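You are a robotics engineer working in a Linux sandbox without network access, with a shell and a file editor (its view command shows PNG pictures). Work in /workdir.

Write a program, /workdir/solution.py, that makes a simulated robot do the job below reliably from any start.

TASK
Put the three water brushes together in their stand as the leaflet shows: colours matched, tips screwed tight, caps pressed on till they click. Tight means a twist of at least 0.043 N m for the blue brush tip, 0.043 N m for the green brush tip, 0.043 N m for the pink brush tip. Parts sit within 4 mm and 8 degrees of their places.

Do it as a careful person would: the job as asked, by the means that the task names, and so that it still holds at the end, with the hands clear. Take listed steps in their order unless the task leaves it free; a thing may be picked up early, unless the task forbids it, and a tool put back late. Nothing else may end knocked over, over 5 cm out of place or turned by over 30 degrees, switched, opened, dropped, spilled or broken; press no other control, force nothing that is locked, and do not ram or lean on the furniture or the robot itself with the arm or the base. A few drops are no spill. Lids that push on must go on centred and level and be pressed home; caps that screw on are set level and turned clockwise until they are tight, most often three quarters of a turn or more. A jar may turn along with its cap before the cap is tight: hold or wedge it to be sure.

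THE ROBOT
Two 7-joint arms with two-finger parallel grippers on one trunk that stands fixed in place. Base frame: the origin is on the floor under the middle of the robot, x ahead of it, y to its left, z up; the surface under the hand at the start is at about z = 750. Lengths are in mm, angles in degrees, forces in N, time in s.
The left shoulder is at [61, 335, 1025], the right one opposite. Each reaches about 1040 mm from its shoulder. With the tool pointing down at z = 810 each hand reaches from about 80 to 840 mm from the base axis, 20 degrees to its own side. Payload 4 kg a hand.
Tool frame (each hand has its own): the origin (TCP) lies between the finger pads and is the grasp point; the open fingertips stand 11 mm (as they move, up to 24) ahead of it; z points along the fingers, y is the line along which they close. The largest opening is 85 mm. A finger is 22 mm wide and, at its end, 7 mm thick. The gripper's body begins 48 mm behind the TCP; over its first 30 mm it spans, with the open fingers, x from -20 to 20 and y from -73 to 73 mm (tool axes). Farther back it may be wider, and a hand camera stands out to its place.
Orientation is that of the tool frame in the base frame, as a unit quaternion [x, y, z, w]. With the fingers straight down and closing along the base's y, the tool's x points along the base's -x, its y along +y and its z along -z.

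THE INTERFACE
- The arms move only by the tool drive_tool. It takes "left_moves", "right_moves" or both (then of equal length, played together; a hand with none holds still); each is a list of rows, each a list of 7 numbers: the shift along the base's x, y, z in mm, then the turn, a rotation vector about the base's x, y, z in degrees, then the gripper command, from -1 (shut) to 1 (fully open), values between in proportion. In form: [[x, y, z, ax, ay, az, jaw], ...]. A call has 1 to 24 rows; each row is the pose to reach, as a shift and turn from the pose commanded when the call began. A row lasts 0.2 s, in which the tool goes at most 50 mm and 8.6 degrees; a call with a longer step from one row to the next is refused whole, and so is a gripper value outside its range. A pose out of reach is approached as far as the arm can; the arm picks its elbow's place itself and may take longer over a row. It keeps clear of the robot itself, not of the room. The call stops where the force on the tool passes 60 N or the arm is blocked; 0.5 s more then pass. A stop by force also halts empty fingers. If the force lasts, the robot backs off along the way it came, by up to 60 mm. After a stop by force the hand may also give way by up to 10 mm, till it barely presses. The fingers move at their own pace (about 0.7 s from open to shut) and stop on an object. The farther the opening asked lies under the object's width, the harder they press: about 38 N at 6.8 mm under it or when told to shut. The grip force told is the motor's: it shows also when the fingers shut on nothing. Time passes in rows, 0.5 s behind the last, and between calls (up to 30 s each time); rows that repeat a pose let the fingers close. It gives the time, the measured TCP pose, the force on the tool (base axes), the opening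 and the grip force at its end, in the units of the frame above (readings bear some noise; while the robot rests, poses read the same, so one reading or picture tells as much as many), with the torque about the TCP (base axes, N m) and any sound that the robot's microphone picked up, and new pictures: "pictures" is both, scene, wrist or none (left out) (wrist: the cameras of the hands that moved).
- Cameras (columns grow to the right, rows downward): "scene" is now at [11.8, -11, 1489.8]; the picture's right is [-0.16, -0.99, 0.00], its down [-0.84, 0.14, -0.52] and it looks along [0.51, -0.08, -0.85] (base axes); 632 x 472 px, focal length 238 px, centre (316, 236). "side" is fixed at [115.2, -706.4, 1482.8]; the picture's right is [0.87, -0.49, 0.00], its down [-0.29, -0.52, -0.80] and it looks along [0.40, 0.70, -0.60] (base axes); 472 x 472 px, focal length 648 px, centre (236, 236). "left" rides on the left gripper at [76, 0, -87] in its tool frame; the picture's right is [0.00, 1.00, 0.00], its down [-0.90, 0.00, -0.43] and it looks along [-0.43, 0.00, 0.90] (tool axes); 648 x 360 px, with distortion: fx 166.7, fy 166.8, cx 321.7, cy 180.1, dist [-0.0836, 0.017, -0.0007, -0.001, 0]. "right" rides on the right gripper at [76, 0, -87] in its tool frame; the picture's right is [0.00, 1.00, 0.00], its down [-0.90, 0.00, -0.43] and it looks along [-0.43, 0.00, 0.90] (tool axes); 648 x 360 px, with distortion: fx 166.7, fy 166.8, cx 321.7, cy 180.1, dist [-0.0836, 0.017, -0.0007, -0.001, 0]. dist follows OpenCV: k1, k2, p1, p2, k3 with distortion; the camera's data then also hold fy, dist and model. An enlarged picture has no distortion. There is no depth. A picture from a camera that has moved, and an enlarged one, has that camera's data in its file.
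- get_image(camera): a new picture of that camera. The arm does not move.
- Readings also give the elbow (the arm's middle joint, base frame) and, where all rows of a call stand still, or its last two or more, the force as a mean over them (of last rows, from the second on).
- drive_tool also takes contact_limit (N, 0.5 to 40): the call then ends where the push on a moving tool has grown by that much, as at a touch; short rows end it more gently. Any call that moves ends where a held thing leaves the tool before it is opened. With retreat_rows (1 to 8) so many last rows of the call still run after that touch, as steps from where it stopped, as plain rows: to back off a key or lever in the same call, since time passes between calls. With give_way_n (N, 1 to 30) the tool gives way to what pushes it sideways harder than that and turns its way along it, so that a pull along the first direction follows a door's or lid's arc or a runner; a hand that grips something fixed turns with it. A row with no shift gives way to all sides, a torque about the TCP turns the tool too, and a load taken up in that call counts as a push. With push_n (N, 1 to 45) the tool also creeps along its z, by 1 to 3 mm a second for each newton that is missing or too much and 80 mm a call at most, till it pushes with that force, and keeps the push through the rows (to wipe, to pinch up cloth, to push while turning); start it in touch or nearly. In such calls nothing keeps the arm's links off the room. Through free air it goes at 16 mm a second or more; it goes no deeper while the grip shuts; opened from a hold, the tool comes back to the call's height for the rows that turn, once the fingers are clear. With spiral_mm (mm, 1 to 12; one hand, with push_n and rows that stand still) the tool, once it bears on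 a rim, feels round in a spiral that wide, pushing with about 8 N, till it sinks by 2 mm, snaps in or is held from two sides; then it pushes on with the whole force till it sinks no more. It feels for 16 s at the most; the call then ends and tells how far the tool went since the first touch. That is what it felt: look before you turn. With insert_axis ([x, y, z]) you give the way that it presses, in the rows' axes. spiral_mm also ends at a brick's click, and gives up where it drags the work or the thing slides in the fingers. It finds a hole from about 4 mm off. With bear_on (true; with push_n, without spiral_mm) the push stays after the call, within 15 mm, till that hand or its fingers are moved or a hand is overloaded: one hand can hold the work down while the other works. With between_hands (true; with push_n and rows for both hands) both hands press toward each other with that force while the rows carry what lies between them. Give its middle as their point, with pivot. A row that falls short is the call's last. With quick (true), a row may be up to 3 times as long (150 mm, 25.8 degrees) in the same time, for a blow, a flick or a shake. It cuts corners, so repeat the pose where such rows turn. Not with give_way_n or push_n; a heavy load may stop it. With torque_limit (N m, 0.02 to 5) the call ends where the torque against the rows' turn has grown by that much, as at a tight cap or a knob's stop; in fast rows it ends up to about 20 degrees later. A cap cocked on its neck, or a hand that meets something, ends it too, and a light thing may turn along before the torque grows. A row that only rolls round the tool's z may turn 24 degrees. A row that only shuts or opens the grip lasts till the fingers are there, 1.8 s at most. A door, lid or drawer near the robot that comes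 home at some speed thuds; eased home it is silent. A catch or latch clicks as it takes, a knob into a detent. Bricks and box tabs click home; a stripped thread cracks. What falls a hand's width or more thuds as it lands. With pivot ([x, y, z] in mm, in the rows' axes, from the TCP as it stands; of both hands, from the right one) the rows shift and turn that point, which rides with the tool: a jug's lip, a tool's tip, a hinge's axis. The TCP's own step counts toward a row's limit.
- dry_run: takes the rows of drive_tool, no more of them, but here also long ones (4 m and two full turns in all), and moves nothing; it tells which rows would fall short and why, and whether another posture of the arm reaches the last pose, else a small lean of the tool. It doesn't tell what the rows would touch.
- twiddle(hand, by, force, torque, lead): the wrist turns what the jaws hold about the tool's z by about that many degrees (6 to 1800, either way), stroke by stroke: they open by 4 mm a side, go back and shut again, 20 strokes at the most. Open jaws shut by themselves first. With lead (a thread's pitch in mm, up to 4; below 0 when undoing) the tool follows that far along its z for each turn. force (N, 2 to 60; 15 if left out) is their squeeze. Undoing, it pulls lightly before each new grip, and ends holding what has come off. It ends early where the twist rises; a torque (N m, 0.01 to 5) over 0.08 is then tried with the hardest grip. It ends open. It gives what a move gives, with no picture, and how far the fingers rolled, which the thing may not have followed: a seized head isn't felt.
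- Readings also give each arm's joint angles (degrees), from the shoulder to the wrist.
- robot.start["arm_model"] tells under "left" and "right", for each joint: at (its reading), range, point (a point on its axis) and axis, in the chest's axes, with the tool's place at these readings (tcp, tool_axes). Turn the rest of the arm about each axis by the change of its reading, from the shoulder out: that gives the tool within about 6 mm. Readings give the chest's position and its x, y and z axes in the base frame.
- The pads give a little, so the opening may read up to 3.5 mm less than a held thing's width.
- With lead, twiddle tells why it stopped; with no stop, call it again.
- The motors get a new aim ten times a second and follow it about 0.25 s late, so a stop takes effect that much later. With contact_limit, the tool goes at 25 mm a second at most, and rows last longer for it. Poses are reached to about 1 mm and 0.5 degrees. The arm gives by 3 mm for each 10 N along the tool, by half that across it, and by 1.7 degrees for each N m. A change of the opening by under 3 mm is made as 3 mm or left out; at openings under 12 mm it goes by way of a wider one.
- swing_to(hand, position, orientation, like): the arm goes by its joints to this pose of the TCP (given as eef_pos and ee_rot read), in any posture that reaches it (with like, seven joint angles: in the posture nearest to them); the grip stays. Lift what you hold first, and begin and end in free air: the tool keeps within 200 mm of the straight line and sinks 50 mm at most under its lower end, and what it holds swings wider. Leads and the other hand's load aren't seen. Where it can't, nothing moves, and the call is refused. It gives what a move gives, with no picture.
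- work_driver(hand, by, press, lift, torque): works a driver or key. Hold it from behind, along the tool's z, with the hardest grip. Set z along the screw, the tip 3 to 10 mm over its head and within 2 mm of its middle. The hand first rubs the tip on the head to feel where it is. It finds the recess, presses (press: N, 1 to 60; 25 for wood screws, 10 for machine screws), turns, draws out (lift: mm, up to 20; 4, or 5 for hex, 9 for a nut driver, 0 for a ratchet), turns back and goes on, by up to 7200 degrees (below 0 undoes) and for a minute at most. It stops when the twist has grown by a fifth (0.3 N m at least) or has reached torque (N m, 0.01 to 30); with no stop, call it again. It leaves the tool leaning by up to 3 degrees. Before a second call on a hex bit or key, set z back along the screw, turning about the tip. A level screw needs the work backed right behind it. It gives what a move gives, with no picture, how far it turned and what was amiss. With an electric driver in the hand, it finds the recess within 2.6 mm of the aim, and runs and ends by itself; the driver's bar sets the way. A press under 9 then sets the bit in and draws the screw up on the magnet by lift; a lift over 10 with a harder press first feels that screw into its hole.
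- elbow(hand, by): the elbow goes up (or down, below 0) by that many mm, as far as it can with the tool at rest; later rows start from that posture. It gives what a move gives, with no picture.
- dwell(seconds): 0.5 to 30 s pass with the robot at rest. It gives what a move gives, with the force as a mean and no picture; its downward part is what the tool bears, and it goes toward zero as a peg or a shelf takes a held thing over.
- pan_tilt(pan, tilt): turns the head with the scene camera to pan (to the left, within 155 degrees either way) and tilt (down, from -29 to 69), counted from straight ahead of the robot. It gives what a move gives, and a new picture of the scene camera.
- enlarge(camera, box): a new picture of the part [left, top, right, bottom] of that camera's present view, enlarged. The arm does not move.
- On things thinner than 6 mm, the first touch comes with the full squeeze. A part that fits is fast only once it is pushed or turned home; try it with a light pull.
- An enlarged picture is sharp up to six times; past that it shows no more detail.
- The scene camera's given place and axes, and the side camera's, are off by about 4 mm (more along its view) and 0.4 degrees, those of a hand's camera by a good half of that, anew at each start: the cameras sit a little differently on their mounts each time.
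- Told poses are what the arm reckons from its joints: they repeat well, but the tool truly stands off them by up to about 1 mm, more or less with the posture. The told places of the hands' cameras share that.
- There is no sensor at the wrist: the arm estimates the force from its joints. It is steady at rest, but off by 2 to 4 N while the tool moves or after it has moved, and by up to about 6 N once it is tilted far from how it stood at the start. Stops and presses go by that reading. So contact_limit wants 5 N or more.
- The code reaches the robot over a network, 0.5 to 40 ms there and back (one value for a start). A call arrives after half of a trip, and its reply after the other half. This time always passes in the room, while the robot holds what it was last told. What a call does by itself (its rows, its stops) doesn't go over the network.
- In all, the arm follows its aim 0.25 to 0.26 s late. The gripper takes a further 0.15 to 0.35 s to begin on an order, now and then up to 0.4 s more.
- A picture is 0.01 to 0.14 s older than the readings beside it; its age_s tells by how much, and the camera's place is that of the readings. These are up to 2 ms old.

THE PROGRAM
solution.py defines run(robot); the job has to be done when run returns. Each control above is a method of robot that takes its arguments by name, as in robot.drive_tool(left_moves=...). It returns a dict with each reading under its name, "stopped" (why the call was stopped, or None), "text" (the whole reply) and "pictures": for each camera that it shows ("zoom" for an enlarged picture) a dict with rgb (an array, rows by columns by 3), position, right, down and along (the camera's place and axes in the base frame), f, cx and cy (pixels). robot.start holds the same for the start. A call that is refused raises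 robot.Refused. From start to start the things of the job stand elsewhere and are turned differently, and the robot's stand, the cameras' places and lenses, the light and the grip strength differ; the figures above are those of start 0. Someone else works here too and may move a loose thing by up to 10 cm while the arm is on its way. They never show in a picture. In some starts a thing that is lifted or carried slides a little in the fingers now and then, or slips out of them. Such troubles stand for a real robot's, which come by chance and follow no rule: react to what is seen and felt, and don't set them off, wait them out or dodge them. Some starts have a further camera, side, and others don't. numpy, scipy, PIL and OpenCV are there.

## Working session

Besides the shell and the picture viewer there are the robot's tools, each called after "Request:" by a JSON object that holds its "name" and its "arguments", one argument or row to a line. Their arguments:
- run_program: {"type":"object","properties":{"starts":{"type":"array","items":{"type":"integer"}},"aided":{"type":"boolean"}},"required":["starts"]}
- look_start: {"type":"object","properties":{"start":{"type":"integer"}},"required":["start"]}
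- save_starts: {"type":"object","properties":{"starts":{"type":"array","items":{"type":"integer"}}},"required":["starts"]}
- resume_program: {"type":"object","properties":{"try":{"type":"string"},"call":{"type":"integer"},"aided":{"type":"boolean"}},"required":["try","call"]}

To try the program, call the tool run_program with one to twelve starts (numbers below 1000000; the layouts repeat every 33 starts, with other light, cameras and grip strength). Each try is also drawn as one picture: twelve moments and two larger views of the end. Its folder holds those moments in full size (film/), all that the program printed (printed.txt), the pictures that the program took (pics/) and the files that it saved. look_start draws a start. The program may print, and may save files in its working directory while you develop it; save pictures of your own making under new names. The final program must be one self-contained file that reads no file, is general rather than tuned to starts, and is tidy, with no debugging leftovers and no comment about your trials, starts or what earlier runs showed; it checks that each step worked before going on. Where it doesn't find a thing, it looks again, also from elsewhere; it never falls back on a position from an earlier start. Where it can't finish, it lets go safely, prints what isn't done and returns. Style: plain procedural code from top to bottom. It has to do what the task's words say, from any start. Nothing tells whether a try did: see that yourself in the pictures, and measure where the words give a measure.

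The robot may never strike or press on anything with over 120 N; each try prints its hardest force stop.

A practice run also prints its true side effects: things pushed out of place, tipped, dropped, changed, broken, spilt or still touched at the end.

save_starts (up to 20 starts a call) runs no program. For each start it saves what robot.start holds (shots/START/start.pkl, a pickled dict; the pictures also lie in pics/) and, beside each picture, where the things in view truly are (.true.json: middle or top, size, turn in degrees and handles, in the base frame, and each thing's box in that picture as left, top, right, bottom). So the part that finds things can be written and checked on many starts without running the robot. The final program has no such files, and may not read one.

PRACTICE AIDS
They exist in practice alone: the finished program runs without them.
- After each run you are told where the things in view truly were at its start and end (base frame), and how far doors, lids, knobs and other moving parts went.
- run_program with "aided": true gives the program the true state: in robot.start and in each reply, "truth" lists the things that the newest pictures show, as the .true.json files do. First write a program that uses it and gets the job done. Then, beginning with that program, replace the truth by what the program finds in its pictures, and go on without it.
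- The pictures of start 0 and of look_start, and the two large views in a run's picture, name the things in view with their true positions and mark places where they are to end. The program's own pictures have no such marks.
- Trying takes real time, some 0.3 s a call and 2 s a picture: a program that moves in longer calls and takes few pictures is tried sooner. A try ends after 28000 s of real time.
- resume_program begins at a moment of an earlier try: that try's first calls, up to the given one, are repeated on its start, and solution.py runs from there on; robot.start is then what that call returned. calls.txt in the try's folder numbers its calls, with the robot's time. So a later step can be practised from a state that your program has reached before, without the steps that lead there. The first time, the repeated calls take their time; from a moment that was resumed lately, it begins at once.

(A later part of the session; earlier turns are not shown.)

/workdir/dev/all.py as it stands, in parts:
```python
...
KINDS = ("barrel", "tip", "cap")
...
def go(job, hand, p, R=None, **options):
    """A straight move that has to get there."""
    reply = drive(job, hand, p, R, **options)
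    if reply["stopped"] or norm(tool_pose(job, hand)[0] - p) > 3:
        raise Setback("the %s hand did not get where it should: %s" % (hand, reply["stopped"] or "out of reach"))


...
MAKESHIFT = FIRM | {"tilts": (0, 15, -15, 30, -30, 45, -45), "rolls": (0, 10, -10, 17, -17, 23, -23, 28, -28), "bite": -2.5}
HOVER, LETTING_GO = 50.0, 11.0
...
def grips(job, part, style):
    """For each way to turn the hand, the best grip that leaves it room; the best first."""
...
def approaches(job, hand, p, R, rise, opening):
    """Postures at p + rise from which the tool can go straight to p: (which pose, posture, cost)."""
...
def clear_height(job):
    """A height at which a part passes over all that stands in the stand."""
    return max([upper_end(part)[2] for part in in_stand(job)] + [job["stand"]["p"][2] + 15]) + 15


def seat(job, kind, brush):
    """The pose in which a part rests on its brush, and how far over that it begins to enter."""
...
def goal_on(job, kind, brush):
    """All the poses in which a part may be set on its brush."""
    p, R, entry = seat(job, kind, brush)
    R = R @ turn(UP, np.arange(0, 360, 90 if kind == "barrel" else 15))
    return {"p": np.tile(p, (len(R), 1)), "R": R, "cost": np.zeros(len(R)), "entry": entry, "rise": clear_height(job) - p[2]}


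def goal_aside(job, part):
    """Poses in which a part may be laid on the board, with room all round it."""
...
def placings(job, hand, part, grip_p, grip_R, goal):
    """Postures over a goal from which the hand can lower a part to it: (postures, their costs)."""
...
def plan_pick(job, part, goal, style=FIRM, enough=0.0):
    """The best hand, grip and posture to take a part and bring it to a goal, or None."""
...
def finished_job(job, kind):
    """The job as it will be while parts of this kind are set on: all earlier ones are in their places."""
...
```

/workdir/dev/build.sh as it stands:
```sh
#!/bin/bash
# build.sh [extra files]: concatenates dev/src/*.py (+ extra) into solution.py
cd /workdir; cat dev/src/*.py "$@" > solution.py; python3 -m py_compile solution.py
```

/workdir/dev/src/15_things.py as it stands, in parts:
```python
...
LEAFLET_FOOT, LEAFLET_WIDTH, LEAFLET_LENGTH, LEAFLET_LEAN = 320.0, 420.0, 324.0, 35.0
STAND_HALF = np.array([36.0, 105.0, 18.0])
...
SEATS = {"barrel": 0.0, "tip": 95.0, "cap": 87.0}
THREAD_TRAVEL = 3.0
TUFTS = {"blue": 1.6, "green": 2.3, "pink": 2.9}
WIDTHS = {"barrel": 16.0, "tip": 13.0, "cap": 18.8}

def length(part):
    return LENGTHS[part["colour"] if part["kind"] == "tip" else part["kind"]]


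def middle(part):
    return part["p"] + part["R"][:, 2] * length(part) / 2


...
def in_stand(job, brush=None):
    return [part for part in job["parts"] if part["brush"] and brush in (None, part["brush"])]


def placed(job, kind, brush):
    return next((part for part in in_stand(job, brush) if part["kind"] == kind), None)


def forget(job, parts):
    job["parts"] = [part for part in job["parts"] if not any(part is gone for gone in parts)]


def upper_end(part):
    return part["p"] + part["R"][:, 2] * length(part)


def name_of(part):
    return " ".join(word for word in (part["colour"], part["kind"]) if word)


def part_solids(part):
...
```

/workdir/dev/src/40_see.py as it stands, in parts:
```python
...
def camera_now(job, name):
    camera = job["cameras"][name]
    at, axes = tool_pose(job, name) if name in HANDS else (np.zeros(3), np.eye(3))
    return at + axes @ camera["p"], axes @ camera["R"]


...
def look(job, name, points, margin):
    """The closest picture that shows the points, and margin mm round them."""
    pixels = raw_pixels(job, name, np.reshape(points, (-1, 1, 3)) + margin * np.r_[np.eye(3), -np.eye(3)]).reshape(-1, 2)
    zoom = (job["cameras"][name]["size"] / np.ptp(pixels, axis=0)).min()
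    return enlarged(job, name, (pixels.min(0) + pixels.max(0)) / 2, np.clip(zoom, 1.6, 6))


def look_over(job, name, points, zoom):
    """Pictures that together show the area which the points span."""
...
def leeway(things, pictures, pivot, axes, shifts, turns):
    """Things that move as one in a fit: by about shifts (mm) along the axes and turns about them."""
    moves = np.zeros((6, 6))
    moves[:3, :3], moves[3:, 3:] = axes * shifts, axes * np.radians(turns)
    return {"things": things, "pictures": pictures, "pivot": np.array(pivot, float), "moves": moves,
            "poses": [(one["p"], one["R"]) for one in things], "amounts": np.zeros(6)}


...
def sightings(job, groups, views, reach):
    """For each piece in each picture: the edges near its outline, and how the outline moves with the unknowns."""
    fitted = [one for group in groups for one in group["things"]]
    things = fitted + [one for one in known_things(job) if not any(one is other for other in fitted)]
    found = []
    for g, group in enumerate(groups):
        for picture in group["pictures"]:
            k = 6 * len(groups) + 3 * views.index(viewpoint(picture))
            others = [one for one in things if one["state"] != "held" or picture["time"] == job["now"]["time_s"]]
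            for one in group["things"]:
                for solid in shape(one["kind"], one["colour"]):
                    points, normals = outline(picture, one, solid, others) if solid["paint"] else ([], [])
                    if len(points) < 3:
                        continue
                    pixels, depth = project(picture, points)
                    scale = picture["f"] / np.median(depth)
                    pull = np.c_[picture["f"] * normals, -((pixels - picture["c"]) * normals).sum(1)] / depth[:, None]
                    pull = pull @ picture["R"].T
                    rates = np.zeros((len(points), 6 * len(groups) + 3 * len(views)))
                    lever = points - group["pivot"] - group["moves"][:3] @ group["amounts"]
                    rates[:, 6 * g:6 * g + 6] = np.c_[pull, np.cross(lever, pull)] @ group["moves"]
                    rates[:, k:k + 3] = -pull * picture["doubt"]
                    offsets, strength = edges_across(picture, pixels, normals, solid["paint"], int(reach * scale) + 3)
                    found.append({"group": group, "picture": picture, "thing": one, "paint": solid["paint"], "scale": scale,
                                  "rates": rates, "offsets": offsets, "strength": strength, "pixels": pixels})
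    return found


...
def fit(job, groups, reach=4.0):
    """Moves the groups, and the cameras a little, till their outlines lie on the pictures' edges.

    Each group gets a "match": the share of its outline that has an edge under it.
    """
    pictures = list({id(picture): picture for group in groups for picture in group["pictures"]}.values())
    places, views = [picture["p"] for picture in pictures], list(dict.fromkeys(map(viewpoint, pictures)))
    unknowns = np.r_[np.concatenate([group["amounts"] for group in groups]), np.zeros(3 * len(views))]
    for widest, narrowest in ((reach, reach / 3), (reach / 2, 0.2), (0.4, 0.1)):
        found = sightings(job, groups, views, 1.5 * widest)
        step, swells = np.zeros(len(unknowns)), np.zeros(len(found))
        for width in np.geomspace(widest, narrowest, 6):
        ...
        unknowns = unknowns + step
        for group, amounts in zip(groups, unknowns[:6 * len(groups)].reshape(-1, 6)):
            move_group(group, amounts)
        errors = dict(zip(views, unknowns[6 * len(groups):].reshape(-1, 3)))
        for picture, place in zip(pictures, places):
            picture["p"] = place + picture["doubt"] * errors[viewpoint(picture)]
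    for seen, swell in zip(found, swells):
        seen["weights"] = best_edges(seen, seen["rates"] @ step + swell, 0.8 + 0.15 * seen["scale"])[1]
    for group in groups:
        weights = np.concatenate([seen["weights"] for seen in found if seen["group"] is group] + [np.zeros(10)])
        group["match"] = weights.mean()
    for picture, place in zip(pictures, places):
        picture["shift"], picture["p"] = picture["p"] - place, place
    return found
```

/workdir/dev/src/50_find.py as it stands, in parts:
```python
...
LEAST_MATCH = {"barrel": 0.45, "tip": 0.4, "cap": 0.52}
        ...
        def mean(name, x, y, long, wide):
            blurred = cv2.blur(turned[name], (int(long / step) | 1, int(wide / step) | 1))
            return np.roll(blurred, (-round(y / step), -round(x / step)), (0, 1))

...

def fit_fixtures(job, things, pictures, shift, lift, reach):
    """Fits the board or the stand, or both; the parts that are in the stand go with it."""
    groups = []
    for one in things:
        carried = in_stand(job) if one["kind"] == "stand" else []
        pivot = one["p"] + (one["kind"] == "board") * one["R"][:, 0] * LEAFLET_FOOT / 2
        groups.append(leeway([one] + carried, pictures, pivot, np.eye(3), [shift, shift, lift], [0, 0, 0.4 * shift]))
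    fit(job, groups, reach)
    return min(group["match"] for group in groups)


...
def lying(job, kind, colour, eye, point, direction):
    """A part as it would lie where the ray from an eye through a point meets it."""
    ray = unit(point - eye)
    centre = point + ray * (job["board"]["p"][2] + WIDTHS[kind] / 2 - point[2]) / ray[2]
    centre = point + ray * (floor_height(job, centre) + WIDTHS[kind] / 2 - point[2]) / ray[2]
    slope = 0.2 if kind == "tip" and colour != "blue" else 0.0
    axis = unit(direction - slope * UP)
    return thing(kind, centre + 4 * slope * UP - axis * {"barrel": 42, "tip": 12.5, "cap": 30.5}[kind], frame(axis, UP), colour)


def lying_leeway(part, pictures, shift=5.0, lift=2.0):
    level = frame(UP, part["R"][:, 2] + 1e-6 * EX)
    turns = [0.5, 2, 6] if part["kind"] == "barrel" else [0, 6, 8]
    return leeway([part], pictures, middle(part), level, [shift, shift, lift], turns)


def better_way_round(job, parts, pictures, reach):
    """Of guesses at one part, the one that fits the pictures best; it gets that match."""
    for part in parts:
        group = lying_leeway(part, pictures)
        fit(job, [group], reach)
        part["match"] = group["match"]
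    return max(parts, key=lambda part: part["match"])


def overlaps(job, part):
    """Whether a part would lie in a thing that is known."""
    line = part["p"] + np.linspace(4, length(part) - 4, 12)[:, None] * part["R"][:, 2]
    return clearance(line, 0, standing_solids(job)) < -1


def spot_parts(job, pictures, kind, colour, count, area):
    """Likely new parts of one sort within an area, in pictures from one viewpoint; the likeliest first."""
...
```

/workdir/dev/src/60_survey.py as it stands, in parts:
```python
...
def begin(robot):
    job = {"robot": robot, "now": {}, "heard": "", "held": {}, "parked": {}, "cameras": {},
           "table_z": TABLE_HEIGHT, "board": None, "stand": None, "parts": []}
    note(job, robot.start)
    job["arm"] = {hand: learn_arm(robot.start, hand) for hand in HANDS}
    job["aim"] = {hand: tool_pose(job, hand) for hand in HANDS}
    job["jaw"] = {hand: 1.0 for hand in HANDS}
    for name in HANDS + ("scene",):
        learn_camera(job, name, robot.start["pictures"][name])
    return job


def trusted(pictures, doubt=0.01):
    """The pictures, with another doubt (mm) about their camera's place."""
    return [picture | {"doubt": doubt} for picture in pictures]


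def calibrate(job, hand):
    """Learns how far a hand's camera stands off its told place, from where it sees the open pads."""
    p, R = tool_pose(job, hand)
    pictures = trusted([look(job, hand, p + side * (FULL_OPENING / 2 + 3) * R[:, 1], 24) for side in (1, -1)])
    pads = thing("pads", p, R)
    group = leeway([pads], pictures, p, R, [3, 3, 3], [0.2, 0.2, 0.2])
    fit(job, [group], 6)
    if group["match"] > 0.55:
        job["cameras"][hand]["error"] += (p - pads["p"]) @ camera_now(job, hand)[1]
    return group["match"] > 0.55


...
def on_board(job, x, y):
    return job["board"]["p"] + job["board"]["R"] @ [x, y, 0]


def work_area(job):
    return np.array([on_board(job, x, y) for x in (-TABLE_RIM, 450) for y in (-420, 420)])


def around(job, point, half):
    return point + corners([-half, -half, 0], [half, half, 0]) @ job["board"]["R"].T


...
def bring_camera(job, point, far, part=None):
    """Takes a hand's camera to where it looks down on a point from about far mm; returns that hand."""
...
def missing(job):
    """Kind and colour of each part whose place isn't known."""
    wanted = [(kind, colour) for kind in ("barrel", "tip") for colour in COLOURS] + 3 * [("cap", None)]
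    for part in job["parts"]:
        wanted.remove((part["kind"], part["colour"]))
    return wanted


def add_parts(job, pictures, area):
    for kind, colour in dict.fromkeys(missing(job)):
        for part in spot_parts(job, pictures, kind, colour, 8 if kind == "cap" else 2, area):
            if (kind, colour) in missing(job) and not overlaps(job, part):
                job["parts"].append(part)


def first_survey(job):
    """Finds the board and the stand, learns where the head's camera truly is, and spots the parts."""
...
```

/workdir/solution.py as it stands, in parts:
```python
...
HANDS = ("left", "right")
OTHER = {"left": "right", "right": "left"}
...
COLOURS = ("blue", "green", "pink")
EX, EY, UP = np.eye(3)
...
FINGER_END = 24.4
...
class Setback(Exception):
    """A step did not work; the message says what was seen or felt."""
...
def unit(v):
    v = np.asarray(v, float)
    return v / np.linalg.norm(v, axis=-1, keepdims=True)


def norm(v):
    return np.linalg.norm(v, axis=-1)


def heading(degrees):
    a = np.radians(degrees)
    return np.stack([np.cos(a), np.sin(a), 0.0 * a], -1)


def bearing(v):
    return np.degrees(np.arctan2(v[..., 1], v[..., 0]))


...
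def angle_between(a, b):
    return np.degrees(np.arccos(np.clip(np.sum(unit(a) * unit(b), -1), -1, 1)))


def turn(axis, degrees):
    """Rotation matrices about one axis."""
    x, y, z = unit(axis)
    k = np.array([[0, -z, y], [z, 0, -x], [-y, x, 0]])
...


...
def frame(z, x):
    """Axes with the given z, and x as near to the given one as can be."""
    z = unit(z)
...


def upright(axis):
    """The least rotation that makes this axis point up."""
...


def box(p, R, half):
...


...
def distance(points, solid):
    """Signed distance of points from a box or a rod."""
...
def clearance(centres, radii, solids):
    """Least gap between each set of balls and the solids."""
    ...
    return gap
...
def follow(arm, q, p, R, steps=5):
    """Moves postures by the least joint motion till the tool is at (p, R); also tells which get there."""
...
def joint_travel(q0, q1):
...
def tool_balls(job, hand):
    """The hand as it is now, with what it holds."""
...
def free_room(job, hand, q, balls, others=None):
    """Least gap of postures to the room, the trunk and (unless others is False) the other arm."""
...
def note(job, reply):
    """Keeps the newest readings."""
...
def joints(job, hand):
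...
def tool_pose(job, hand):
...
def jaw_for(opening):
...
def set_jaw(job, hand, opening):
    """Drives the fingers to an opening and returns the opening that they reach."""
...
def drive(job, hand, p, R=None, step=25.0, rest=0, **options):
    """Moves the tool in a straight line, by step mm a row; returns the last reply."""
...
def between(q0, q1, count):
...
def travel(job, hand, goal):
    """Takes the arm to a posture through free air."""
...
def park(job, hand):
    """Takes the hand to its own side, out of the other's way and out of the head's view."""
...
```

```bash
cd /workdir
python3 - <<'E'
import re
def sub(fn,a,b,n=1):
    s=open(fn).read(); assert s.count(a)>=1,(fn,a); open(fn,'w').write(s.replace(a,b) if n==0 else s.replace(a,b,n))
# per-thing match
sub('dev/src/40_see.py','''    Each group gets a "match": the share of its outline that has an edge under it.''','''    Each thing gets a "match": the share of its outline in sight that has an edge under it.''')
sub('dev/src/40_see.py','''    for group in groups:
        weights = np.concatenate([seen["weights"] for seen in found if seen["group"] is group] + [np.zeros(10)])
        group["match"] = weights.mean()
''','''    for one in (one for group in groups for one in group["things"]):
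        one["match"] = np.concatenate([seen["weights"] for seen in found if seen["thing"] is one] + [np.zeros(10)]).mean()
''')
sub('dev/src/40_see.py','''found.append({"group": group, "picture": picture,''','''found.append({"picture": picture,''')
sub('dev/src/50_find.py','''def fit_fixtures(job, things, pictures, shift, lift, reach):
    """Fits the board or the stand, or both; the parts that are in the stand go with it."""
    groups = []
    for one in things:
        carried = in_stand(job) if one["kind"] == "stand" else []
        pivot = one["p"] + (one["kind"] == "board") * one["R"][:, 0] * LEAFLET_FOOT / 2
        groups.append(leeway([one] + carried, pictures, pivot, np.eye(3), [shift, shift, lift], [0, 0, 0.4 * shift]))
    fit(job, groups, reach)
    return min(group["match"] for group in groups)
''','''def fixture_leeway(job, one, pictures, shift, lift):
    """Leeway of the board, or of the stand with the parts that are in it."""
    carried = in_stand(job) if one["kind"] == "stand" else []
    pivot = one["p"] + (one["kind"] == "board") * one["R"][:, 0] * LEAFLET_FOOT / 2
    return leeway([one] + carried, pictures, pivot, np.eye(3), [shift, shift, lift], [0, 0, 0.4 * shift])


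def fit_fixtures(job, things, pictures, shift, lift, reach):
    fit(job, [fixture_leeway(job, one, pictures, shift, lift) for one in things], reach)
    return min(one["match"] for one in things)
''')
sub('dev/src/50_find.py','''    """Of guesses at one part, the one that fits the pictures best; it gets that match."""
    for part in parts:
        group = lying_leeway(part, pictures)
        fit(job, [group], reach)
        part["match"] = group["match"]
''','''    """Of guesses at one part, the one that fits the pictures best."""
    for part in parts:
        fit(job, [lying_leeway(part, pictures)], reach)
''')
sub('dev/src/50_find.py','better_way_round','best_guess',0)
sub('dev/src/50_find.py','''axis * {"barrel": 42, "tip": 12.5, "cap": 30.5}[kind]''','''axis * BODY_MIDDLES[kind]''')
sub('dev/src/50_find.py','''[0.5, 2, 6] if part["kind"] == "barrel"''','''[0.5, 0.7, 6] if part["kind"] == "barrel"''')
sub('dev/src/15_things.py','''WIDTHS = {''','''BODY_MIDDLES = {"barrel": 42.0, "tip": 12.5, "cap": 30.5}
WIDTHS = {''')
sub('dev/src/15_things.py','''def forget(job, parts):
    job["parts"] = [part for part in job["parts"] if not any(part is gone for gone in parts)]
''','''def loose(job):
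    return [part for part in job["parts"] if part["state"] == "loose"]


def all_but(job, parts):
    return [part for part in job["parts"] if not any(part is other for other in parts)]
''')
sub('dev/src/60_survey.py','''    group = leeway([pads], pictures, p, R, [3, 3, 3], [0.2, 0.2, 0.2])
    fit(job, [group], 6)
    if group["match"] > 0.55:
        job["cameras"][hand]["error"] += (p - pads["p"]) @ camera_now(job, hand)[1]
    return group["match"] > 0.55''','''    fit(job, [leeway([pads], pictures, p, R, [3, 3, 3], [0.2, 0.2, 0.2])], 6)
    if pads["match"] > 0.55:
        job["cameras"][hand]["error"] += (p - pads["p"]) @ camera_now(job, hand)[1]
    return pads["match"] > 0.55''')
sub('dev/src/60_survey.py','''"parts": []}''','''"parts": [], "mistaken": []}''')
sub('dev/src/60_survey.py','''            if (kind, colour) in missing(job) and not overlaps(job, part):''','''            known_wrong = any(name == name_of(part) and norm(point - middle(part)) < 15 for name, point in job["mistaken"])
            if (kind, colour) in missing(job) and not overlaps(job, part) and not known_wrong:''')
E
cat >> dev/src/60_survey.py <<'E'


def loose_part(job, kind, brush):
    """Of the known loose parts that a brush can use, the one nearest to the stand; or None."""
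    parts = [part for part in loose(job) if part["kind"] == kind and part["colour"] in (None, brush)]
    return min(parts, key=lambda part: norm(middle(part) - job["stand"]["p"]), default=None)


def survey(job, kind, brush):
    """Looks for all loose parts anew, from one viewpoint after another, till it has one that a brush can use."""
    for hand in HANDS:
        park(job, hand)
    job["parts"] = all_but(job, loose(job))
    pictures = look_over(job, "scene", work_area(job), 4.5)
    add_parts(job, pictures, work_area(job))
    for x, y in ((200, 0), (90, 220), (90, -220), (290, 200), (290, -200), (60, 0), (300, 0), (200, 380), (200, -380)):
        if loose_part(job, kind, brush) is not None:
            return
        try:
            hand = bring_camera(job, on_board(job, x, y), 260)
        except Setback:
            continue
        area = around(job, on_board(job, x, y), 190)
        add_parts(job, look_over(job, hand, area, 2.6), area)
    if loose_part(job, kind, brush) is None:
        job["mistaken"] = []
        raise Setback("it was not found")


def fit_around(job, part, pictures):
    """Fits a loose part together with all that lies round it."""
    near = [one for one in loose(job) if norm(middle(one) - middle(part)) < 110]
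    fixtures = [fixture_leeway(job, one, pictures, 1.0, 0.3) for one in (job["board"], job["stand"])]
    fit(job, [lying_leeway(one, pictures, 3.0) for one in near] + fixtures, 3.0)


def examine(job, part):
    """Takes a close look at a loose part, to learn just how it lies; returns the picture."""
    kind, colour = part["kind"], part["colour"]
    hand = bring_camera(job, middle(part), 150, part)
    pictures = [look(job, hand, middle(part), 45 + length(part) / 4)]
    centre, axis = part["p"] + BODY_MIDDLES[kind] * part["R"][:, 2], unit(part["R"][:, 2] * [1, 1, 0] + 1e-6)
    job["parts"] = all_but(job, [part])
    guesses = [lying(job, kind, colour, centre + 500 * UP, centre + slide * axis, way * axis)
               for way in (1, -1) for slide in ((0, 6, -6) if kind == "cap" else (0,))]
    guesses += spot_parts(job, pictures, kind, colour, 1, around(job, centre, 25))
    best = best_guess(job, [part.copy()] + guesses, pictures, 4.0)
    if best["match"] < LEAST_MATCH[kind]:
        job["mistaken"].append((name_of(part), middle(part)))
        raise Setback("the %s is not where it was seen" % name_of(part))
    part.update(best)
    job["parts"].append(part)
    add_parts(job, pictures, around(job, centre, 60))
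    fit_around(job, part, pictures)
    return pictures[0]
E
cat > dev/src/80_work.py <<'E'


# ---------------------------------------------------------------- taking and letting go

SQUEEZE = 4.0


def holds(job, hand, kind):
    return -SQUEEZE + 1.0 < job["now"][hand + "_width"] - WIDTHS[kind] < 3.0


def note_grip(job, hand, part):
    p, R = tool_pose(job, hand)
    part["grip_p"], part["grip_R"] = (part["p"] - p) @ R, R.T @ part["R"]


def take(job, part, plan, picture):
    """Picks a part up as planned, after a second look from over it."""
    hand, kind = plan["hand"], part["kind"]
    park(job, OTHER[hand])
    set_jaw(job, hand, plan["opening"])
    travel(job, hand, plan["q"])
    pictures = [look(job, hand, middle(part), 25 + length(part) / 3)]
    check = best_guess(job | {"parts": all_but(job, [part])}, [part.copy()], pictures, 4.0)
    if check["match"] < 0.8 * LEAST_MATCH[kind] or norm(middle(check) - middle(part)) > 4.5:
        raise Setback("the %s has moved" % name_of(part))
    fit_around(job, part, trusted([picture], 1.0) + pictures)
    grip = next(iter(grips(job, part, plan["style"])), None)
    if grip is None:
        raise Setback("the fingers have no room at the %s" % name_of(part))
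    if grip["opening"] != plan["opening"]:
        set_jaw(job, hand, grip["opening"])
    go(job, hand, grip["near"] + 30 * UP, grip["R"])
    go(job, hand, grip["near"], step=5, contact_limit=10)
    down = unit(grip["p"] - grip["near"])
    drive(job, hand, grip["p"] + (grip["bite"] < 3) * down, step=1.5, contact_limit=6)
    if (grip["p"] - tool_pose(job, hand)[0]) @ down > max(grip["bite"] - 2, 1.5):
        raise Setback("the fingers met something over the %s" % name_of(part))
    set_jaw(job, hand, WIDTHS[kind] - SQUEEZE)
    if not holds(job, hand, kind):
        raise Setback("the fingers missed the %s" % name_of(part))
    note_grip(job, hand, part)
    axis, side = part["grip_R"][:, 2], part["grip_R"][:, 1]
    part["grip_R"] = frame(axis * [1, 0, 1], np.cross(EY, axis))
    part["grip_p"] = part["grip_p"] * [1, 0, 1]
    part["state"], job["held"][hand] = "held", part
    go(job, hand, job["aim"][hand][0] + 8 * UP, step=4)
    go(job, hand, job["aim"][hand][0] + HOVER * UP)
    return hand


def carry(job, hand, goal):
    """Takes what a hand holds to over a goal."""
    part = job["held"][hand]
    q, cost = placings(job, hand, part, part["grip_p"], part["grip_R"], goal)
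    if not len(q):
        raise Setback("the %s can't be set down as it is held" % name_of(part))
    travel(job, hand, q[np.argmin(cost + 0.4 * joint_travel(joints(job, hand), q))])
    if not holds(job, hand, part["kind"]):
        raise Setback("the %s slipped out of the fingers" % name_of(part))


def let_go(job, hand, rise, state="loose", brush=None):
    part = job["held"].pop(hand)
    part["state"], part["brush"] = state, brush
    set_jaw(job, hand, WIDTHS[part["kind"]] + LETTING_GO)
    go(job, hand, job["aim"][hand][0] + rise * UP, step=15)


def lay_aside(job, hand):
    """Lays what a hand holds on a free place of the board."""
    goal = goal_aside(job, job["held"][hand])
    carry(job, hand, goal)
    drive(job, hand, job["aim"][hand][0] - (goal["rise"] + 3) * UP, step=3, contact_limit=6)
    let_go(job, hand, goal["rise"])


def move_aside(job, part, picture, depth=0):
    """Brings a part out of a tight place; if the fingers can't get at it, its nearest neighbour."""
    plan = plan_pick(job, part, goal_aside(job, part), MAKESHIFT)
    line = part["p"] + np.linspace(0, length(part), 8)[:, None] * part["R"][:, 2]
    near = [(clearance(line, 0, part_solids(one)), i) for i, one in enumerate(loose(job)) if one is not part]
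    if (plan is None or plan["bite"] < 1) and depth == 0 and min(near, default=(80,))[0] < 25:
        neighbour = loose(job)[min(near)[1]]
        return move_aside(job, neighbour, examine(job, neighbour), 1)
    if plan is None:
        raise Setback("the fingers can't get at the %s" % name_of(part))
    lay_aside(job, take(job, part, plan, picture))


# ---------------------------------------------------------------- setting parts on

SEATED_WITHIN = {"barrel": 4.0, "tip": 1.9, "cap": 3.0}
SETTING_FORCE = {"barrel": 8.0, "tip": 5.0, "cap": 6.0}


def brush_leeway(job, brush, pictures):
    """A brush may lean a little in its socket."""
    barrel = placed(job, "barrel", brush)
    return leeway(in_stand(job, brush), pictures, barrel["p"] + 15 * UP, np.eye(3), [1.2, 1.2, 0.6], [0.8, 0.8, 1.5])


def watch(job, hand, brush, earlier=(), reach=3.0):
    """Measures a held part and its seat in the hand's and the head's camera; returns the new pictures."""
    part = job["held"][hand]
    p, _, entry = seat(job, part["kind"], brush)
    points = [part["p"], upper_end(part), p + entry * UP, p + (entry - 40 * (part["kind"] != "barrel")) * UP]
    pictures = [look(job, name, points, 45 if part["kind"] == "barrel" else 22) for name in (hand, "scene")]
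    at, axes = tool_pose(job, hand)
    held = leeway([part], pictures, at + 18 * axes[:, 2], axes, [1.2, 0.4, 1.2], [1.5, 3, 1.5])
    if part["kind"] == "barrel":
        target = fixture_leeway(job, job["stand"], [*earlier, *pictures], 1.5, 0.5)
    else:
        target = brush_leeway(job, brush, [*earlier, *pictures])
    fit(job, [held, target], reach)
    note_grip(job, hand, part)
    if part["match"] < 0.3:
        raise Setback("the %s is not seen in the fingers" % name_of(part))
    if target["things"][0]["match"] < 0.25:
        raise Setback("the %s is not where it was" % name_of(target["things"][0]))
    return pictures


def pose_over(job, hand, brush, height):
    """The tool pose that has the held part upright, and square if it's a barrel, so high over its seat."""
    part = job["held"][hand]
    p, R, _ = seat(job, part["kind"], brush)
    swing = upright(part["R"][:, 2])
    if part["kind"] == "barrel":
        swing = turn(UP, (bearing(R[:, 0]) - bearing(swing @ part["R"][:, 0]) + 45) % 90 - 45) @ swing
    axes = swing @ tool_pose(job, hand)[1]
    return p + height * UP - axes @ part["grip_p"], axes


def step_aside(job, hand):
    """Moves the hand sideways and back where there is room, so that its camera sees past the fingers."""
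    arm, (p, R) = job["arm"][hand], job["aim"][hand]
    side, back = unit(R[:, 1] * [1, 1, 0]), -unit(R[:, 2] * [1, 1, 0])
    places = np.array([p + way * far * side + 0.6 * far * back + 5 * UP for far in (55, 35) for way in (1, -1)])
    q, reached = follow(arm, np.tile(joints(job, hand), (4, 1)), places, np.tile(R, (4, 1, 1)))
    for place, posture in zip(places[reached], q[reached]):
        if free_room(job, hand, between(joints(job, hand), posture, 6)[1:], tool_balls(job, hand)).min() > 4:
            return go(job, hand, place)


def set_on(job, hand, brush):
    """Sets what a hand holds on its brush, or into its socket, and lets go of it."""
    part = job["held"][hand]
    kind = part["kind"]
    goal = goal_on(job, kind, brush)
    carry(job, hand, goal)
    step_aside(job, hand)
    earlier = watch(job, hand, brush, reach=5.0)
    go(job, hand, *pose_over(job, hand, brush, goal["rise"]))
    for attempt, nudge in enumerate([0 * EX, 0 * EX, 1.8 * EX, -1.8 * EX, 1.8 * EY, -1.8 * EY]):
        go(job, hand, *pose_over(job, hand, brush, goal["entry"] + 7), step=8)
        watch(job, hand, brush, earlier)
        p, R = pose_over(job, hand, brush, goal["entry"] + 4)
        go(job, hand, p + nudge, R, step=2)
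        drive(job, hand, p + nudge - (goal["entry"] + 7) * UP, step=1.5 if kind == "tip" else 3,
              contact_limit=SETTING_FORCE[kind] + attempt)
        watch(job, hand, brush, earlier)
        if (part["p"] - seat(job, kind, brush)[0])[2] < SEATED_WITHIN[kind]:
            part["p"], part["R"], _ = seat(job, kind, brush)
            return let_go(job, hand, goal["rise"], "set", brush)
    raise Setback("the %s does not go into its place" % name_of(part))


# ---------------------------------------------------------------- making parts fast

TIGHT, THREAD_PITCH = 0.08, 1.0


def check_brush(job, hand, brush):
    """Measures a brush in a hand's camera and the head's, and checks that its last part is on it."""
    parts = sorted(in_stand(job, brush), key=lambda part: KINDS.index(part["kind"]))
    pictures = [look(job, name, [parts[0]["p"] + 40 * UP, upper_end(parts[-1])], 25) for name in (hand, "scene")]
    fit(job, [brush_leeway(job, brush, pictures)], 4.0)
    if parts[-1]["match"] < 0.3:
        job["parts"] = all_but(job, parts[-1:])
        raise Setback("the %s is not in its place" % name_of(parts[-1]))


def come_from_above(job, brush, height, opening):
    """Brings a hand's fingertips straight down to so high over a barrel's lower end; returns the hand."""
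    barrel = placed(job, "barrel", brush)
    R = frame(np.tile(-UP, (12, 1)), heading(np.arange(12) * 30.0))
    p = barrel["p"] + (height + FINGER_END) * UP
    rise = clear_height(job) + 20 + FINGER_END - p[2]
    ways = []
    for hand in HANDS:
        _, q, cost = approaches(job, hand, np.tile(p, (12, 1)), R, rise * UP, opening)
        ways += [(total, hand, one) for total, one in zip(cost + 0.5 * joint_travel(joints(job, hand), q), q)]
    if not ways:
        raise Setback("no hand can get over the %s brush" % brush)
    _, hand, q = min(ways, key=lambda way: way[0])
    park(job, OTHER[hand])
    set_jaw(job, hand, opening)
    travel(job, hand, q)
    check_brush(job, hand, brush)
    p = barrel["p"] + height * barrel["R"][:, 2] + FINGER_END * UP
    go(job, hand, p + rise * UP)
    drive(job, hand, p, step=4, contact_limit=8)
    if tool_pose(job, hand)[0][2] > p[2] + 3:
        raise Setback("the fingers met something over the %s brush" % brush)
    return hand


def withdraw(job, hand):
    """Takes an empty hand straight up, clear of all that stands in the stand."""
    p = job["aim"][hand][0]
    drive(job, hand, p + max(clear_height(job) + 15 + FINGER_END - p[2], 10) * UP, step=15)


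def screw_tight(job, brush):
    tip = placed(job, "tip", brush)
    hand = come_from_above(job, brush, SEATS["tip"] + 1.6, WIDTHS["tip"] + LETTING_GO)
    for _ in range(8):
        reply = note(job, job["robot"].twiddle(hand=hand, by=1260, force=15, torque=TIGHT, lead=THREAD_PITCH))
        job["aim"][hand], job["jaw"][hand] = tool_pose(job, hand), jaw_for(WIDTHS["tip"] + LETTING_GO)
        if "torque" in (reply["stopped"] or "") and abs(reply["fingers rolled"]) < 40:
            break
    else:
        raise Setback("the %s does not get tight" % name_of(tip))
    withdraw(job, hand)
    barrel = placed(job, "barrel", brush)
    tip["p"] = barrel["p"] + (SEATS["tip"] - THREAD_TRAVEL) * barrel["R"][:, 2]
    check_brush(job, hand, brush)
    tip["state"] = "done"


def press_home(job, brush):
    cap = placed(job, "cap", brush)
    hand = come_from_above(job, brush, SEATS["cap"] + length(cap) + 6, 0.0)
    drive(job, hand, job["aim"][hand][0] - 12 * UP, step=1.5, contact_limit=6)
    for force in (18, 28, 38, 45):
        if "snap" not in job["heard"]:
            note(job, job["robot"].drive_tool(**{hand + "_moves": [[0, 0, 0, 0, 0, 0, -1]] * 8}, push_n=force))
    job["aim"][hand] = tool_pose(job, hand)
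    withdraw(job, hand)
    if "snap" not in job["heard"]:
        raise Setback("the cap of the %s brush did not click" % brush)
    check_brush(job, hand, brush)
    cap["state"] = "done"
E
cat > dev/src/90_main.py <<'E'


# ---------------------------------------------------------------- the job

TRIES = 6


def clear_the_way(job):
    """Moves tips and caps that the hands could no longer get at once the barrels stand beside them."""
    for part in loose(job):
        if part["kind"] != "barrel" and distance(middle(part), box(job["stand"]["p"], job["stand"]["R"], STAND_HALF)) < 75:
            try:
                picture, later = examine(job, part), finished_job(job, part["kind"])
                if plan_pick(later, part, goal_on(later, part["kind"], part["colour"] or "green"), enough=150) is None:
                    move_aside(job, part, picture)
            except Setback as setback:
                print("Moving the %s out of the way: %s." % (name_of(part), setback))
                recover(job)


def fetch(job, kind, brush):
    """Gets a part for a brush into a hand, with a grip that is good for setting it on; returns the hand."""
    for _ in range(4):
        if loose_part(job, kind, brush) is None:
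            survey(job, kind, brush)
        part = loose_part(job, kind, brush)
        picture = examine(job, part)
        plan = plan_pick(job, part, goal_on(job, kind, brush))
        if plan is not None:
            return take(job, part, plan, picture)
        move_aside(job, part, picture)
    raise Setback("no good grip was found")


def do_step(job, kind, brush):
    if placed(job, kind, brush) is None:
        hand = fetch(job, kind, brush)
        job["heard"] = ""
        set_on(job, hand, brush)
        if kind == "barrel":
            check_brush(job, hand, brush)
    if kind == "tip":
        screw_tight(job, brush)
    if kind == "cap":
        press_home(job, brush)
    placed(job, kind, brush)["state"] = "done"


def recover(job):
    """After a setback: lays down what is still held, and takes the hands up and clear."""
    note(job, job["robot"].dwell(seconds=1.0))
    for hand in HANDS:
        part = job["held"].get(hand)
        if part is not None and not holds(job, hand, part["kind"]):
            job["parts"] = all_but(job, [job["held"].pop(hand)])
        if part is None and job["now"][hand + "_width"] < 20:
            set_jaw(job, hand, job["now"][hand + "_width"] + LETTING_GO)
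        if tool_pose(job, hand)[0][2] < clear_height(job) + 60:
            drive(job, hand, job["aim"][hand][0] + 60 * UP, step=10)
        if hand in job["held"]:
            try:
                lay_aside(job, hand)
            except Setback as setback:
                print("Laying the %s down: %s." % (name_of(part), setback))


def is_done(job, kind, brush):
    part = placed(job, kind, brush)
    return part is not None and part["state"] == "done"


def next_step(job, tries):
    """The first step of the leaflet that is still open and can be tried, or None."""
    def urgency(brush):
        part = loose_part(job, kind, brush)
        return tries.get((kind, brush), 0) // 2, 999 if part is None else norm(middle(part) - job["stand"]["p"])

    for i, kind in enumerate(KINDS):
        due = [brush for brush in ("green", "blue", "pink") if not is_done(job, kind, brush)
               and all(is_done(job, earlier, brush) for earlier in KINDS[:i]) and tries.get((kind, brush), 0) < TRIES]
        if due:
            return kind, min(due, key=urgency)
    return None


def run(robot):
    job, tries = begin(robot), {}
    first_survey(job)
    clear_the_way(job)
    while (step := next_step(job, tries)) is not None:
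        tries[step] = tries.get(step, 0) + 1
        try:
            do_step(job, *step)
        except Setback as setback:
            print("The %s of the %s brush: %s." % (*step, setback))
            recover(job)
    for hand in HANDS:
        park(job, hand)
    left = ["%s of the %s brush" % (kind, brush) for kind in KINDS for brush in COLOURS if not is_done(job, kind, brush)]
    print("Not done: %s." % ", ".join(left) if left else "All three brushes are together.")
E
cat > dev/log.py <<'E'


# ======== dev logging (not part of the final program)
import time, pickle, traceback, builtins
np.set_printoptions(precision=1, suppress=True, linewidth=200)
LOG=open('log.txt','w',buffering=1); G={'calls':0,'truth':{}}
def L(*a): LOG.write('%6.1f c%-4d '%(G['job']['now']['time_s'] if 'job' in G else 0,G['calls'])+' '.join(str(x) for x in a)+'\n')
def print(*a): builtins.print(*a); L('PRINT',*a)
def err(part):
    c=[t for t in G.get('newest',[]) if part['kind'] in t['name'] and (part['colour'] or '') in t['name']]
    if not c: return ''
    m=part['p']-18*UP if part['kind']=='stand' else middle(part)
    t=min(c,key=lambda t:norm(m-t['centre']))
    return 'err%s tilt %.0f/%s'%(m-t['centre'],angle_between(part['R'][:,2],UP),t['tilt'])
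class Spy:
    def __init__(s,r): s.r=r; s.start=r.start; s.Refused=r.Refused
    def __getattr__(s,n):
        f=getattr(s.r,n)
        def g(**k):
            G['calls']+=1
            try: r=f(**k)
            except s.r.Refused as e: L('REFUSED',n,str(e)[:200]); raise
            if r.get('truth'): G['newest']=r['truth']
            if n=='twiddle': L('twiddle',r.get('fingers rolled'),r.get('strokes'),r['stopped'],r[k['hand']+'_eef_pos'],r[k['hand']+'_width'])
            elif r.get('stopped') or r.get('heard') or 'push_n' in k:
                h=k.get('hand') or ('left' if 'left_moves' in k else 'right'); L('  ',n,k.get('push_n',''),'stopped:',r.get('stopped'),'heard:',r.get('heard'),r[h+'_eef_pos'],r[h+'_force'],r[h+'_width'])
            return r
        return g
def wrap(name,after):
    f=globals()[name]
    def g(*a,**k):
        try: r=f(*a,**k)
        except Setback as e:
            L(name,'SETBACK',e); raise
        after(r,*a,**k); return r
    globals()[name]=g
def _begin(r,*a): G['job']=r
wrap('begin',_begin)
def dump(tag,job,**k):
    slim=lambda v: [p|{'rgb':np.clip(p['rgb'],0,255).astype('u1')} for p in v]
    pickle.dump(({a:b for a,b in job.items() if a!='robot'},{a:slim(b) for a,b in k.items()},G.get('newest')),open('%04d_%s.pkl'%(G['calls'],tag),'wb'))
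wrap('first_survey',lambda r,job: (L('survey missing',missing(job),'board z %.1f'%job['board']['p'][2],err(job['stand'])),dump('survey',job)))
wrap('survey',lambda r,job,k,b: L('re-survey missing',missing(job)))
wrap('examine',lambda r,job,p: (L('examine',name_of(p),'%.2f'%p['match'],err(p)),dump('examine',job,pictures=[r])))
wrap('plan_pick',lambda pl,job,p,*a,**k: L('plan',name_of(p),'NONE' if pl is None else '%s t%d r%d f%d s%d b%.1f o%d %d'%(pl['hand'],pl['style']['tilts'][0],pl['style']['rolls'][0],pl['style']['flips'][0],pl['spot'],pl['bite'],pl['opening']-WIDTHS[p['kind']],pl['total'])))
wrap('fit_around',lambda r,job,p,pics: len(pics)>1 and L(' second look',name_of(p),'%.2f'%p['match'],err(p),pics[0]['shift']))
wrap('take',lambda h,job,p,*a: L('taken',name_of(p),'w',job['now'][h+'_width'],'f',job['now'][h+'_grip_force'],p['grip_p'],p['grip_R'][:,2]*10))
_fit=fit
def fit(job,groups,reach=4.0):
    G['found']=_fit(job,groups,reach); G['groups']=groups; return G['found']
def _watch(r,job,h,b,earlier=(),**k):
    p=job['held'][h]; t=G['groups'][-1]['things'][0]
    L(' watch m %.2f %.2f'%(p['match'],t['match']),'off',p['p']-seat(job,p['kind'],b)[0],'grip',p['grip_p'],p['grip_R'][:,2]*10,err(p),'| tgt',err(t),'scene',r[1]['shift'],[sum(len(s['weights']) for s in G['found'] if s['picture'] is q and s['thing'] is o) for q in r for o in (p,t)])
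    dump('watch',job,pictures=r,earlier=earlier)
wrap('watch',_watch)
wrap('set_on',lambda r,job,h,b: L('set on',b))
wrap('lay_aside',lambda r,job,h: L('laid aside'))
wrap('check_brush',lambda r,job,h,b: L(' check',b,[(p['kind'],round(p['match'],2)) for p in in_stand(job,b)],err(in_stand(job,b)[-1])))
wrap('do_step',lambda r,job,k,b: L('DONE',k,b))
_run=run
def run(robot):
    t0=time.process_time()
    try: _run(Spy(robot))
    except Exception: L(traceback.format_exc()); raise
    builtins.print('robot time %.0f, cpu %.0f, calls %d'%(G['job']['now']['time_s'],time.process_time()-t0,G['calls']))
E
dev/build.sh dev/log.py && wc -l solution.py
```

```text
1863 solution.py
```

Request:
{"name": "run_program", "arguments": {
  "starts": [0],
  "aided": true
}}

```text
start 0: the program ran to its end; ended at 1203 s after 1033 calls; force stops 0; side effects: none; picture: runs/020_start0/film.png
truly, at the start (base frame, mm): water brush stand middle [520.0, 0.0, 780.0], turned -90.0 degrees; blue brush barrel middle [395.0, -5.0, 770.0], turned 89.0 degrees; green brush barrel middle [445.0, -5.0, 770.0], turned 89.0 degrees; pink brush barrel middle [345.0, -5.0, 770.0], turned 89.0 degrees; blue brush tip middle [574.0, 183.0, 769.0], turned 48.0 degrees; water brush cap middle [516.0, -233.0, 771.0], turned -147.0 degrees; green brush tip middle [431.0, 80.0, 767.0], turned -176.0 degrees; water brush cap middle [567.0, -182.0, 771.0], turned 13.0 degrees; pink brush tip middle [576.0, 3.0, 767.0], turned -56.0 degrees; water brush cap middle [390.0, -152.0, 771.0], turned 24.0 degrees; water brush drawing board middle [565.0, 0.0, 762.0], turned -90.0 degrees; leaflet middle [722.0, 0.0, 895.0], turned -90.0 degrees
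truly, at the end (base frame, mm): water brush stand middle [515.0, -39.0, 780.0], turned -90.0 degrees; blue brush barrel middle [405.0, -21.0, 770.0], turned 74.0 degrees; green brush barrel middle [425.0, 159.0, 770.0], turned 84.0 degrees; pink brush barrel middle [345.0, -2.0, 770.0], turned 74.0 degrees; blue brush tip middle [574.0, 183.0, 769.0], turned 47.0 degrees; water brush cap middle [516.0, -233.0, 771.0], turned -147.0 degrees; green brush tip middle [431.0, 80.0, 767.0], turned -176.0 degrees; water brush cap middle [567.0, -182.0, 771.0], turned 13.0 degrees; pink brush tip middle [345.0, 119.0, 767.0], turned -4.0 degrees; water brush cap middle [390.0, -152.0, 771.0], turned 24.0 degrees
The barrel of the green brush: the stand is not where it was.
Laying the green barrel down: the right arm did not take the way that was planned.
The barrel of the blue brush: the blue barrel does not go into its place.
Laying the green barrel down: the right arm did not take the way that was planned.
The barrel of the blue brush: the blue barrel does not go into its place.
Laying the green barrel down: the right arm did not take the way that was planned.
The barrel of the pink brush: the stand is not where it was.
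The barrel of the pink brush: the stand is not where it was.
The barrel of the green brush: the green barrel does not go into its place.
The barrel of the blue brush: the blue barrel does not go into its place.
The barrel of the blue brush: the blue barrel does not go into its place.
The barrel of the pink brush: the stand is not where it was.
The barrel of the pink brush: the stand is not where it was.
The barrel of the green brush: the green barrel does not go into its place.
The barrel of the green brush: the green barrel does not go into its place.
The barrel of the blue brush: the blue barrel does not go into its place.
The barrel of the blue brush: the blue barrel does not go into its place.
The barrel of the pink brush: the stand is not where it was.
The barrel of the pink brush: the stand is not where it was.
The barrel of the green brush: the green barrel does not go into its place.
The barrel of the green brush: the green barrel does not go into its place.
Not done: barrel of the blue brush, barrel of the green brush, barrel of the pink brush, tip of the blue brush, tip of the green brush, tip of the pink brush, cap of the blue brush, cap of the green brush, cap of the pink brush.
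robot time 1204, cpu 58, calls 1033
```

```bash
cd /workdir && head -45 runs/020_start0/log.txt | cut -c1-260
```

```text
  15.6 c21   survey missing [] board z 762.2 err[-0.6 -0.1 -1. ] tilt 0/0
  24.1 c23   examine green tip 0.85 err[-0.5  0.4  0.5] tilt 103/102
  24.1 c23   plan green tip right t40 r0 f-1 s9 b6.0 o13 124
  28.0 c25   examine pink tip 0.79 err[-0.2 -1.3  0.3] tilt 99/101
  28.0 c25   plan pink tip NONE
  28.0 c25   plan pink tip right t15 r-10 f1 s1 b3.0 o13 101
  40.8 c31    second look pink tip 0.81 err[ 0.2 -1.6  0.1] tilt 101/101 [ 0.8 -0.3  0.2]
  49.3 c37   taken pink tip w 13.2 f 20.0 [ 8.7  0.  21.6] [ 9.7 -0.  -2.6]
  53.5 c41      drive_tool  stopped: stopped in row 18 (right hand): the force on the tool changed by as much as was asked; the commanded pose now lies on the row's line, as far along as the tool got heard: None [331.8, 141.5, 791.8] [-0.6, -0.8, 1.3] 12.8
  60.6 c43   laid aside
  62.2 c45   examine green barrel 0.80 err[ 1.2 -0.6  0.6] tilt 91/90
  62.2 c45   plan green barrel right t20 r0 f1 s60 b6.0 o8 114
  65.8 c48    second look green barrel 0.81 err[ 1.1 -0.3 -0.8] tilt 90/90 [-0.5  0.7  0.5]
  75.0 c55   taken green barrel w 16.0 f 18.0 [-52.7  -0.   41.8] [ 9.4  0.  -3.4]
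  85.6 c61    watch m 0.74 0.31 off [ 55.6 -32.3  65.8] grip [-52.   -0.2  42.2] [ 9.3  0.  -3.6] err[0.1 0.1 0.5] tilt 1/1 | tgt err[ 0.4 39.2 -0.8] tilt 0/0 scene [0.4 2.9 0.9] [101, 63, 86, 208]
  88.0 c65   watch SETBACK the stand is not where it was
  88.0 c65   set_on SETBACK the stand is not where it was
  88.0 c65   do_step SETBACK the stand is not where it was
  88.0 c65   PRINT The barrel of the green brush: the stand is not where it was.
  94.2 c69   REFUSED swing_to it found no way there; nothing moved
  95.2 c71   REFUSED swing_to it found no way there; nothing moved
  96.2 c73   REFUSED swing_to it found no way there; nothing moved
  97.2 c74   lay_aside SETBACK the right arm did not take the way that was planned
  97.2 c74   PRINT Laying the green barrel down: the right arm did not take the way that was planned.
 103.2 c78   examine blue barrel 0.87 err[0.9 1.2 0.2] tilt 90/90
 103.2 c78   plan blue barrel left t30 r0 f1 s60 b6.0 o13 89
 120.2 c85    second look blue barrel 0.88 err[-0.2  0.4 -0. ] tilt 90/90 [-1.2 -0.7  0.1]
 128.2 c91   taken blue barrel w 16.0 f 18.1 [-46.2  -0.   51.4] [ 8.7 -0.  -5. ]
 137.2 c97    watch m 0.70 0.41 off [-54.5  33.   66.1] grip [-45.5   0.4  50.9] [ 8.7 -0.  -5. ] err[-0.  -0.7  0.7] tilt 0/0 | tgt err[-0.8 39.5 -0.9] tilt 0/0 scene [-0.4  0.9  0.2] [109, 98, 88, 151]
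 139.5 c101   watch m 0.73 0.40 off [-0.6 -2.6 37.5] grip [-45.2   0.5  51.4] [ 8.7 -0.  -5. ] err[-0.5 -0.9  0.5] tilt 0/0 | tgt err[-0.2 41.7 -1.5] tilt 0/0 scene [-0.2  0.6  0.3] [105, 128, 84, 186]
 140.8 c103     drive_tool  stopped: stopped in row 3 (left hand): the force on the tool changed by as much as was asked; the commanded pose now lies on the row's line, as far along as the tool got heard: None [515.9, 89.7, 864.2] [-0.8, -0.8, 3.1] 16.0
 142.0 c105   watch m 0.74 0.41 off [ 0.5 -0.2 32.9] grip [-45.8   0.6  50.9] [ 8.7 -0.  -5. ] err[-0.6 -0.7  0.7] tilt 0/0 | tgt err[-0.4 42.5 -1.7] tilt 0/0 scene [-0.4  0.8  0.1] [103, 131, 84, 186]
 142.9 c108   watch m 0.72 0.41 off [ 0.3 -0.7 37.2] grip [-45.5   0.8  51.4] [ 8.7 -0.  -5. ] err[-0.9 -1.1  0.9] tilt 0/0 | tgt err[-0.5 42.5 -1.8] tilt 0/0 scene [-0.3  0.6 -0.2] [102, 126, 84, 187]
 143.9 c110     drive_tool  stopped: stopped in row 4 (left hand): the force on the tool changed by as much as was asked; the commanded pose now lies on the row's line, as far along as the tool got heard: None [515.9, 90.9, 864.0] [-0.7, -0.9, 1.9] 16.0
 145.2 c112   watch m 0.75 0.41 off [ 0.3 -0.3 32.9] grip [-45.5   0.8  51.5] [ 8.7 -0.  -5. ] err[-0.8 -1.2  0.5] tilt 0/1 | tgt err[-0.5 42.8 -1.9] tilt 0/0 scene [-0.6  0.4  0.1] [103, 127, 84, 186]
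 146.1 c115   watch m 0.73 0.41 off [ 0.1  0.3 37.2] grip [-45.5   0.7  51.3] [ 8.7 -0.  -5. ] err[-1.  -1.2  0.8] tilt 0/0 | tgt err[-0.4 42.7 -1.9] tilt 0/0 scene [-0.3  0.4 -0.1] [104, 123, 83, 185]
 147.2 c117     drive_tool  stopped: stopped in row 4 (left hand): the force on the tool changed by as much as was asked; the commanded pose now lies on the row's line, as far along as the tool got heard: None [517.4, 90.8, 864.2] [0.5, 0.8, 1.7] 16.0
 148.4 c119   watch m 0.73 0.42 off [ 1.9  0.8 33. ] grip [-45.7   0.8  51.2] [ 8.7 -0.1 -5. ] err[-1.2 -0.8  0.5] tilt 0/0 | tgt err[-0.4 42.5 -2. ] tilt 0/0 scene [-0.4  0.6 -0.1] [105, 127, 84, 187]
 149.3 c122   watch m 0.72 0.42 off [-0.4  1.  36.8] grip [-45.7   0.7  51.2] [ 8.7 -0.1 -5. ] err[-0.3 -1.   0.2] tilt 0/0 | tgt err[-0.3 42.2 -2.1] tilt 0/0 scene [-0.3  0.4 -0.2] [106, 122, 83, 186]
 150.4 c124     drive_tool  stopped: stopped in row 4 (left hand): the force on the tool changed by as much as was asked; the commanded pose now lies on the row's line, as far along as the tool got heard: None [514.2, 90.5, 863.7] [0.4, 0.7, 1.6] 16.0
 151.7 c126   watch m 0.74 0.42 off [-1.4  0.1 33.1] grip [-45.7   0.6  50.9] [ 8.7 -0.  -4.9] err[-0.5 -1.3  0.5] tilt 0/1 | tgt err[-0.4 42.3 -2.1] tilt 0/0 scene [-0.4  0.7 -0.2] [105, 125, 84, 185]
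 152.6 c129   watch m 0.72 0.42 off [-0.4  0.3 37.2] grip [-45.6   0.7  51.4] [ 8.7 -0.1 -5. ] err[-0.3 -1.5  0.5] tilt 0/0 | tgt err[-0.2 42.1 -2.2] tilt 0/0 scene [-0.4  0.5 -0.1] [105, 120, 83, 185]
 153.7 c131     drive_tool  stopped: stopped in row 4 (left hand): the force on the tool changed by as much as was asked; the commanded pose now lies on the row's line, as far along as the tool got heard: None [516.0, 92.3, 864.1] [-0.4, 0.0, 0.4] 16.0
 155.0 c133   watch m 0.74 0.42 off [ 0.5  2.2 33.1] grip [-45.8   0.8  51.4] [ 8.7 -0.1 -5. ] err[-0.6 -1.6  0.4] tilt 0/0 | tgt err[-0.3 42.1 -2.2] tilt 0/0 scene [-0.4  0.4 -0.2] [105, 126, 84, 186]
 155.9 c136   watch m 0.74 0.41 off [-0.9 -0.1 36.5] grip [-45.7   0.7  51.7] [ 8.7 -0.1 -5. ] err[-0.8 -1.2  0.7] tilt 0/0 | tgt err[-0.3 41.8 -2.2] tilt 0/0 scene [-0.4  0.3 -0.2] [104, 121, 83, 186]
```

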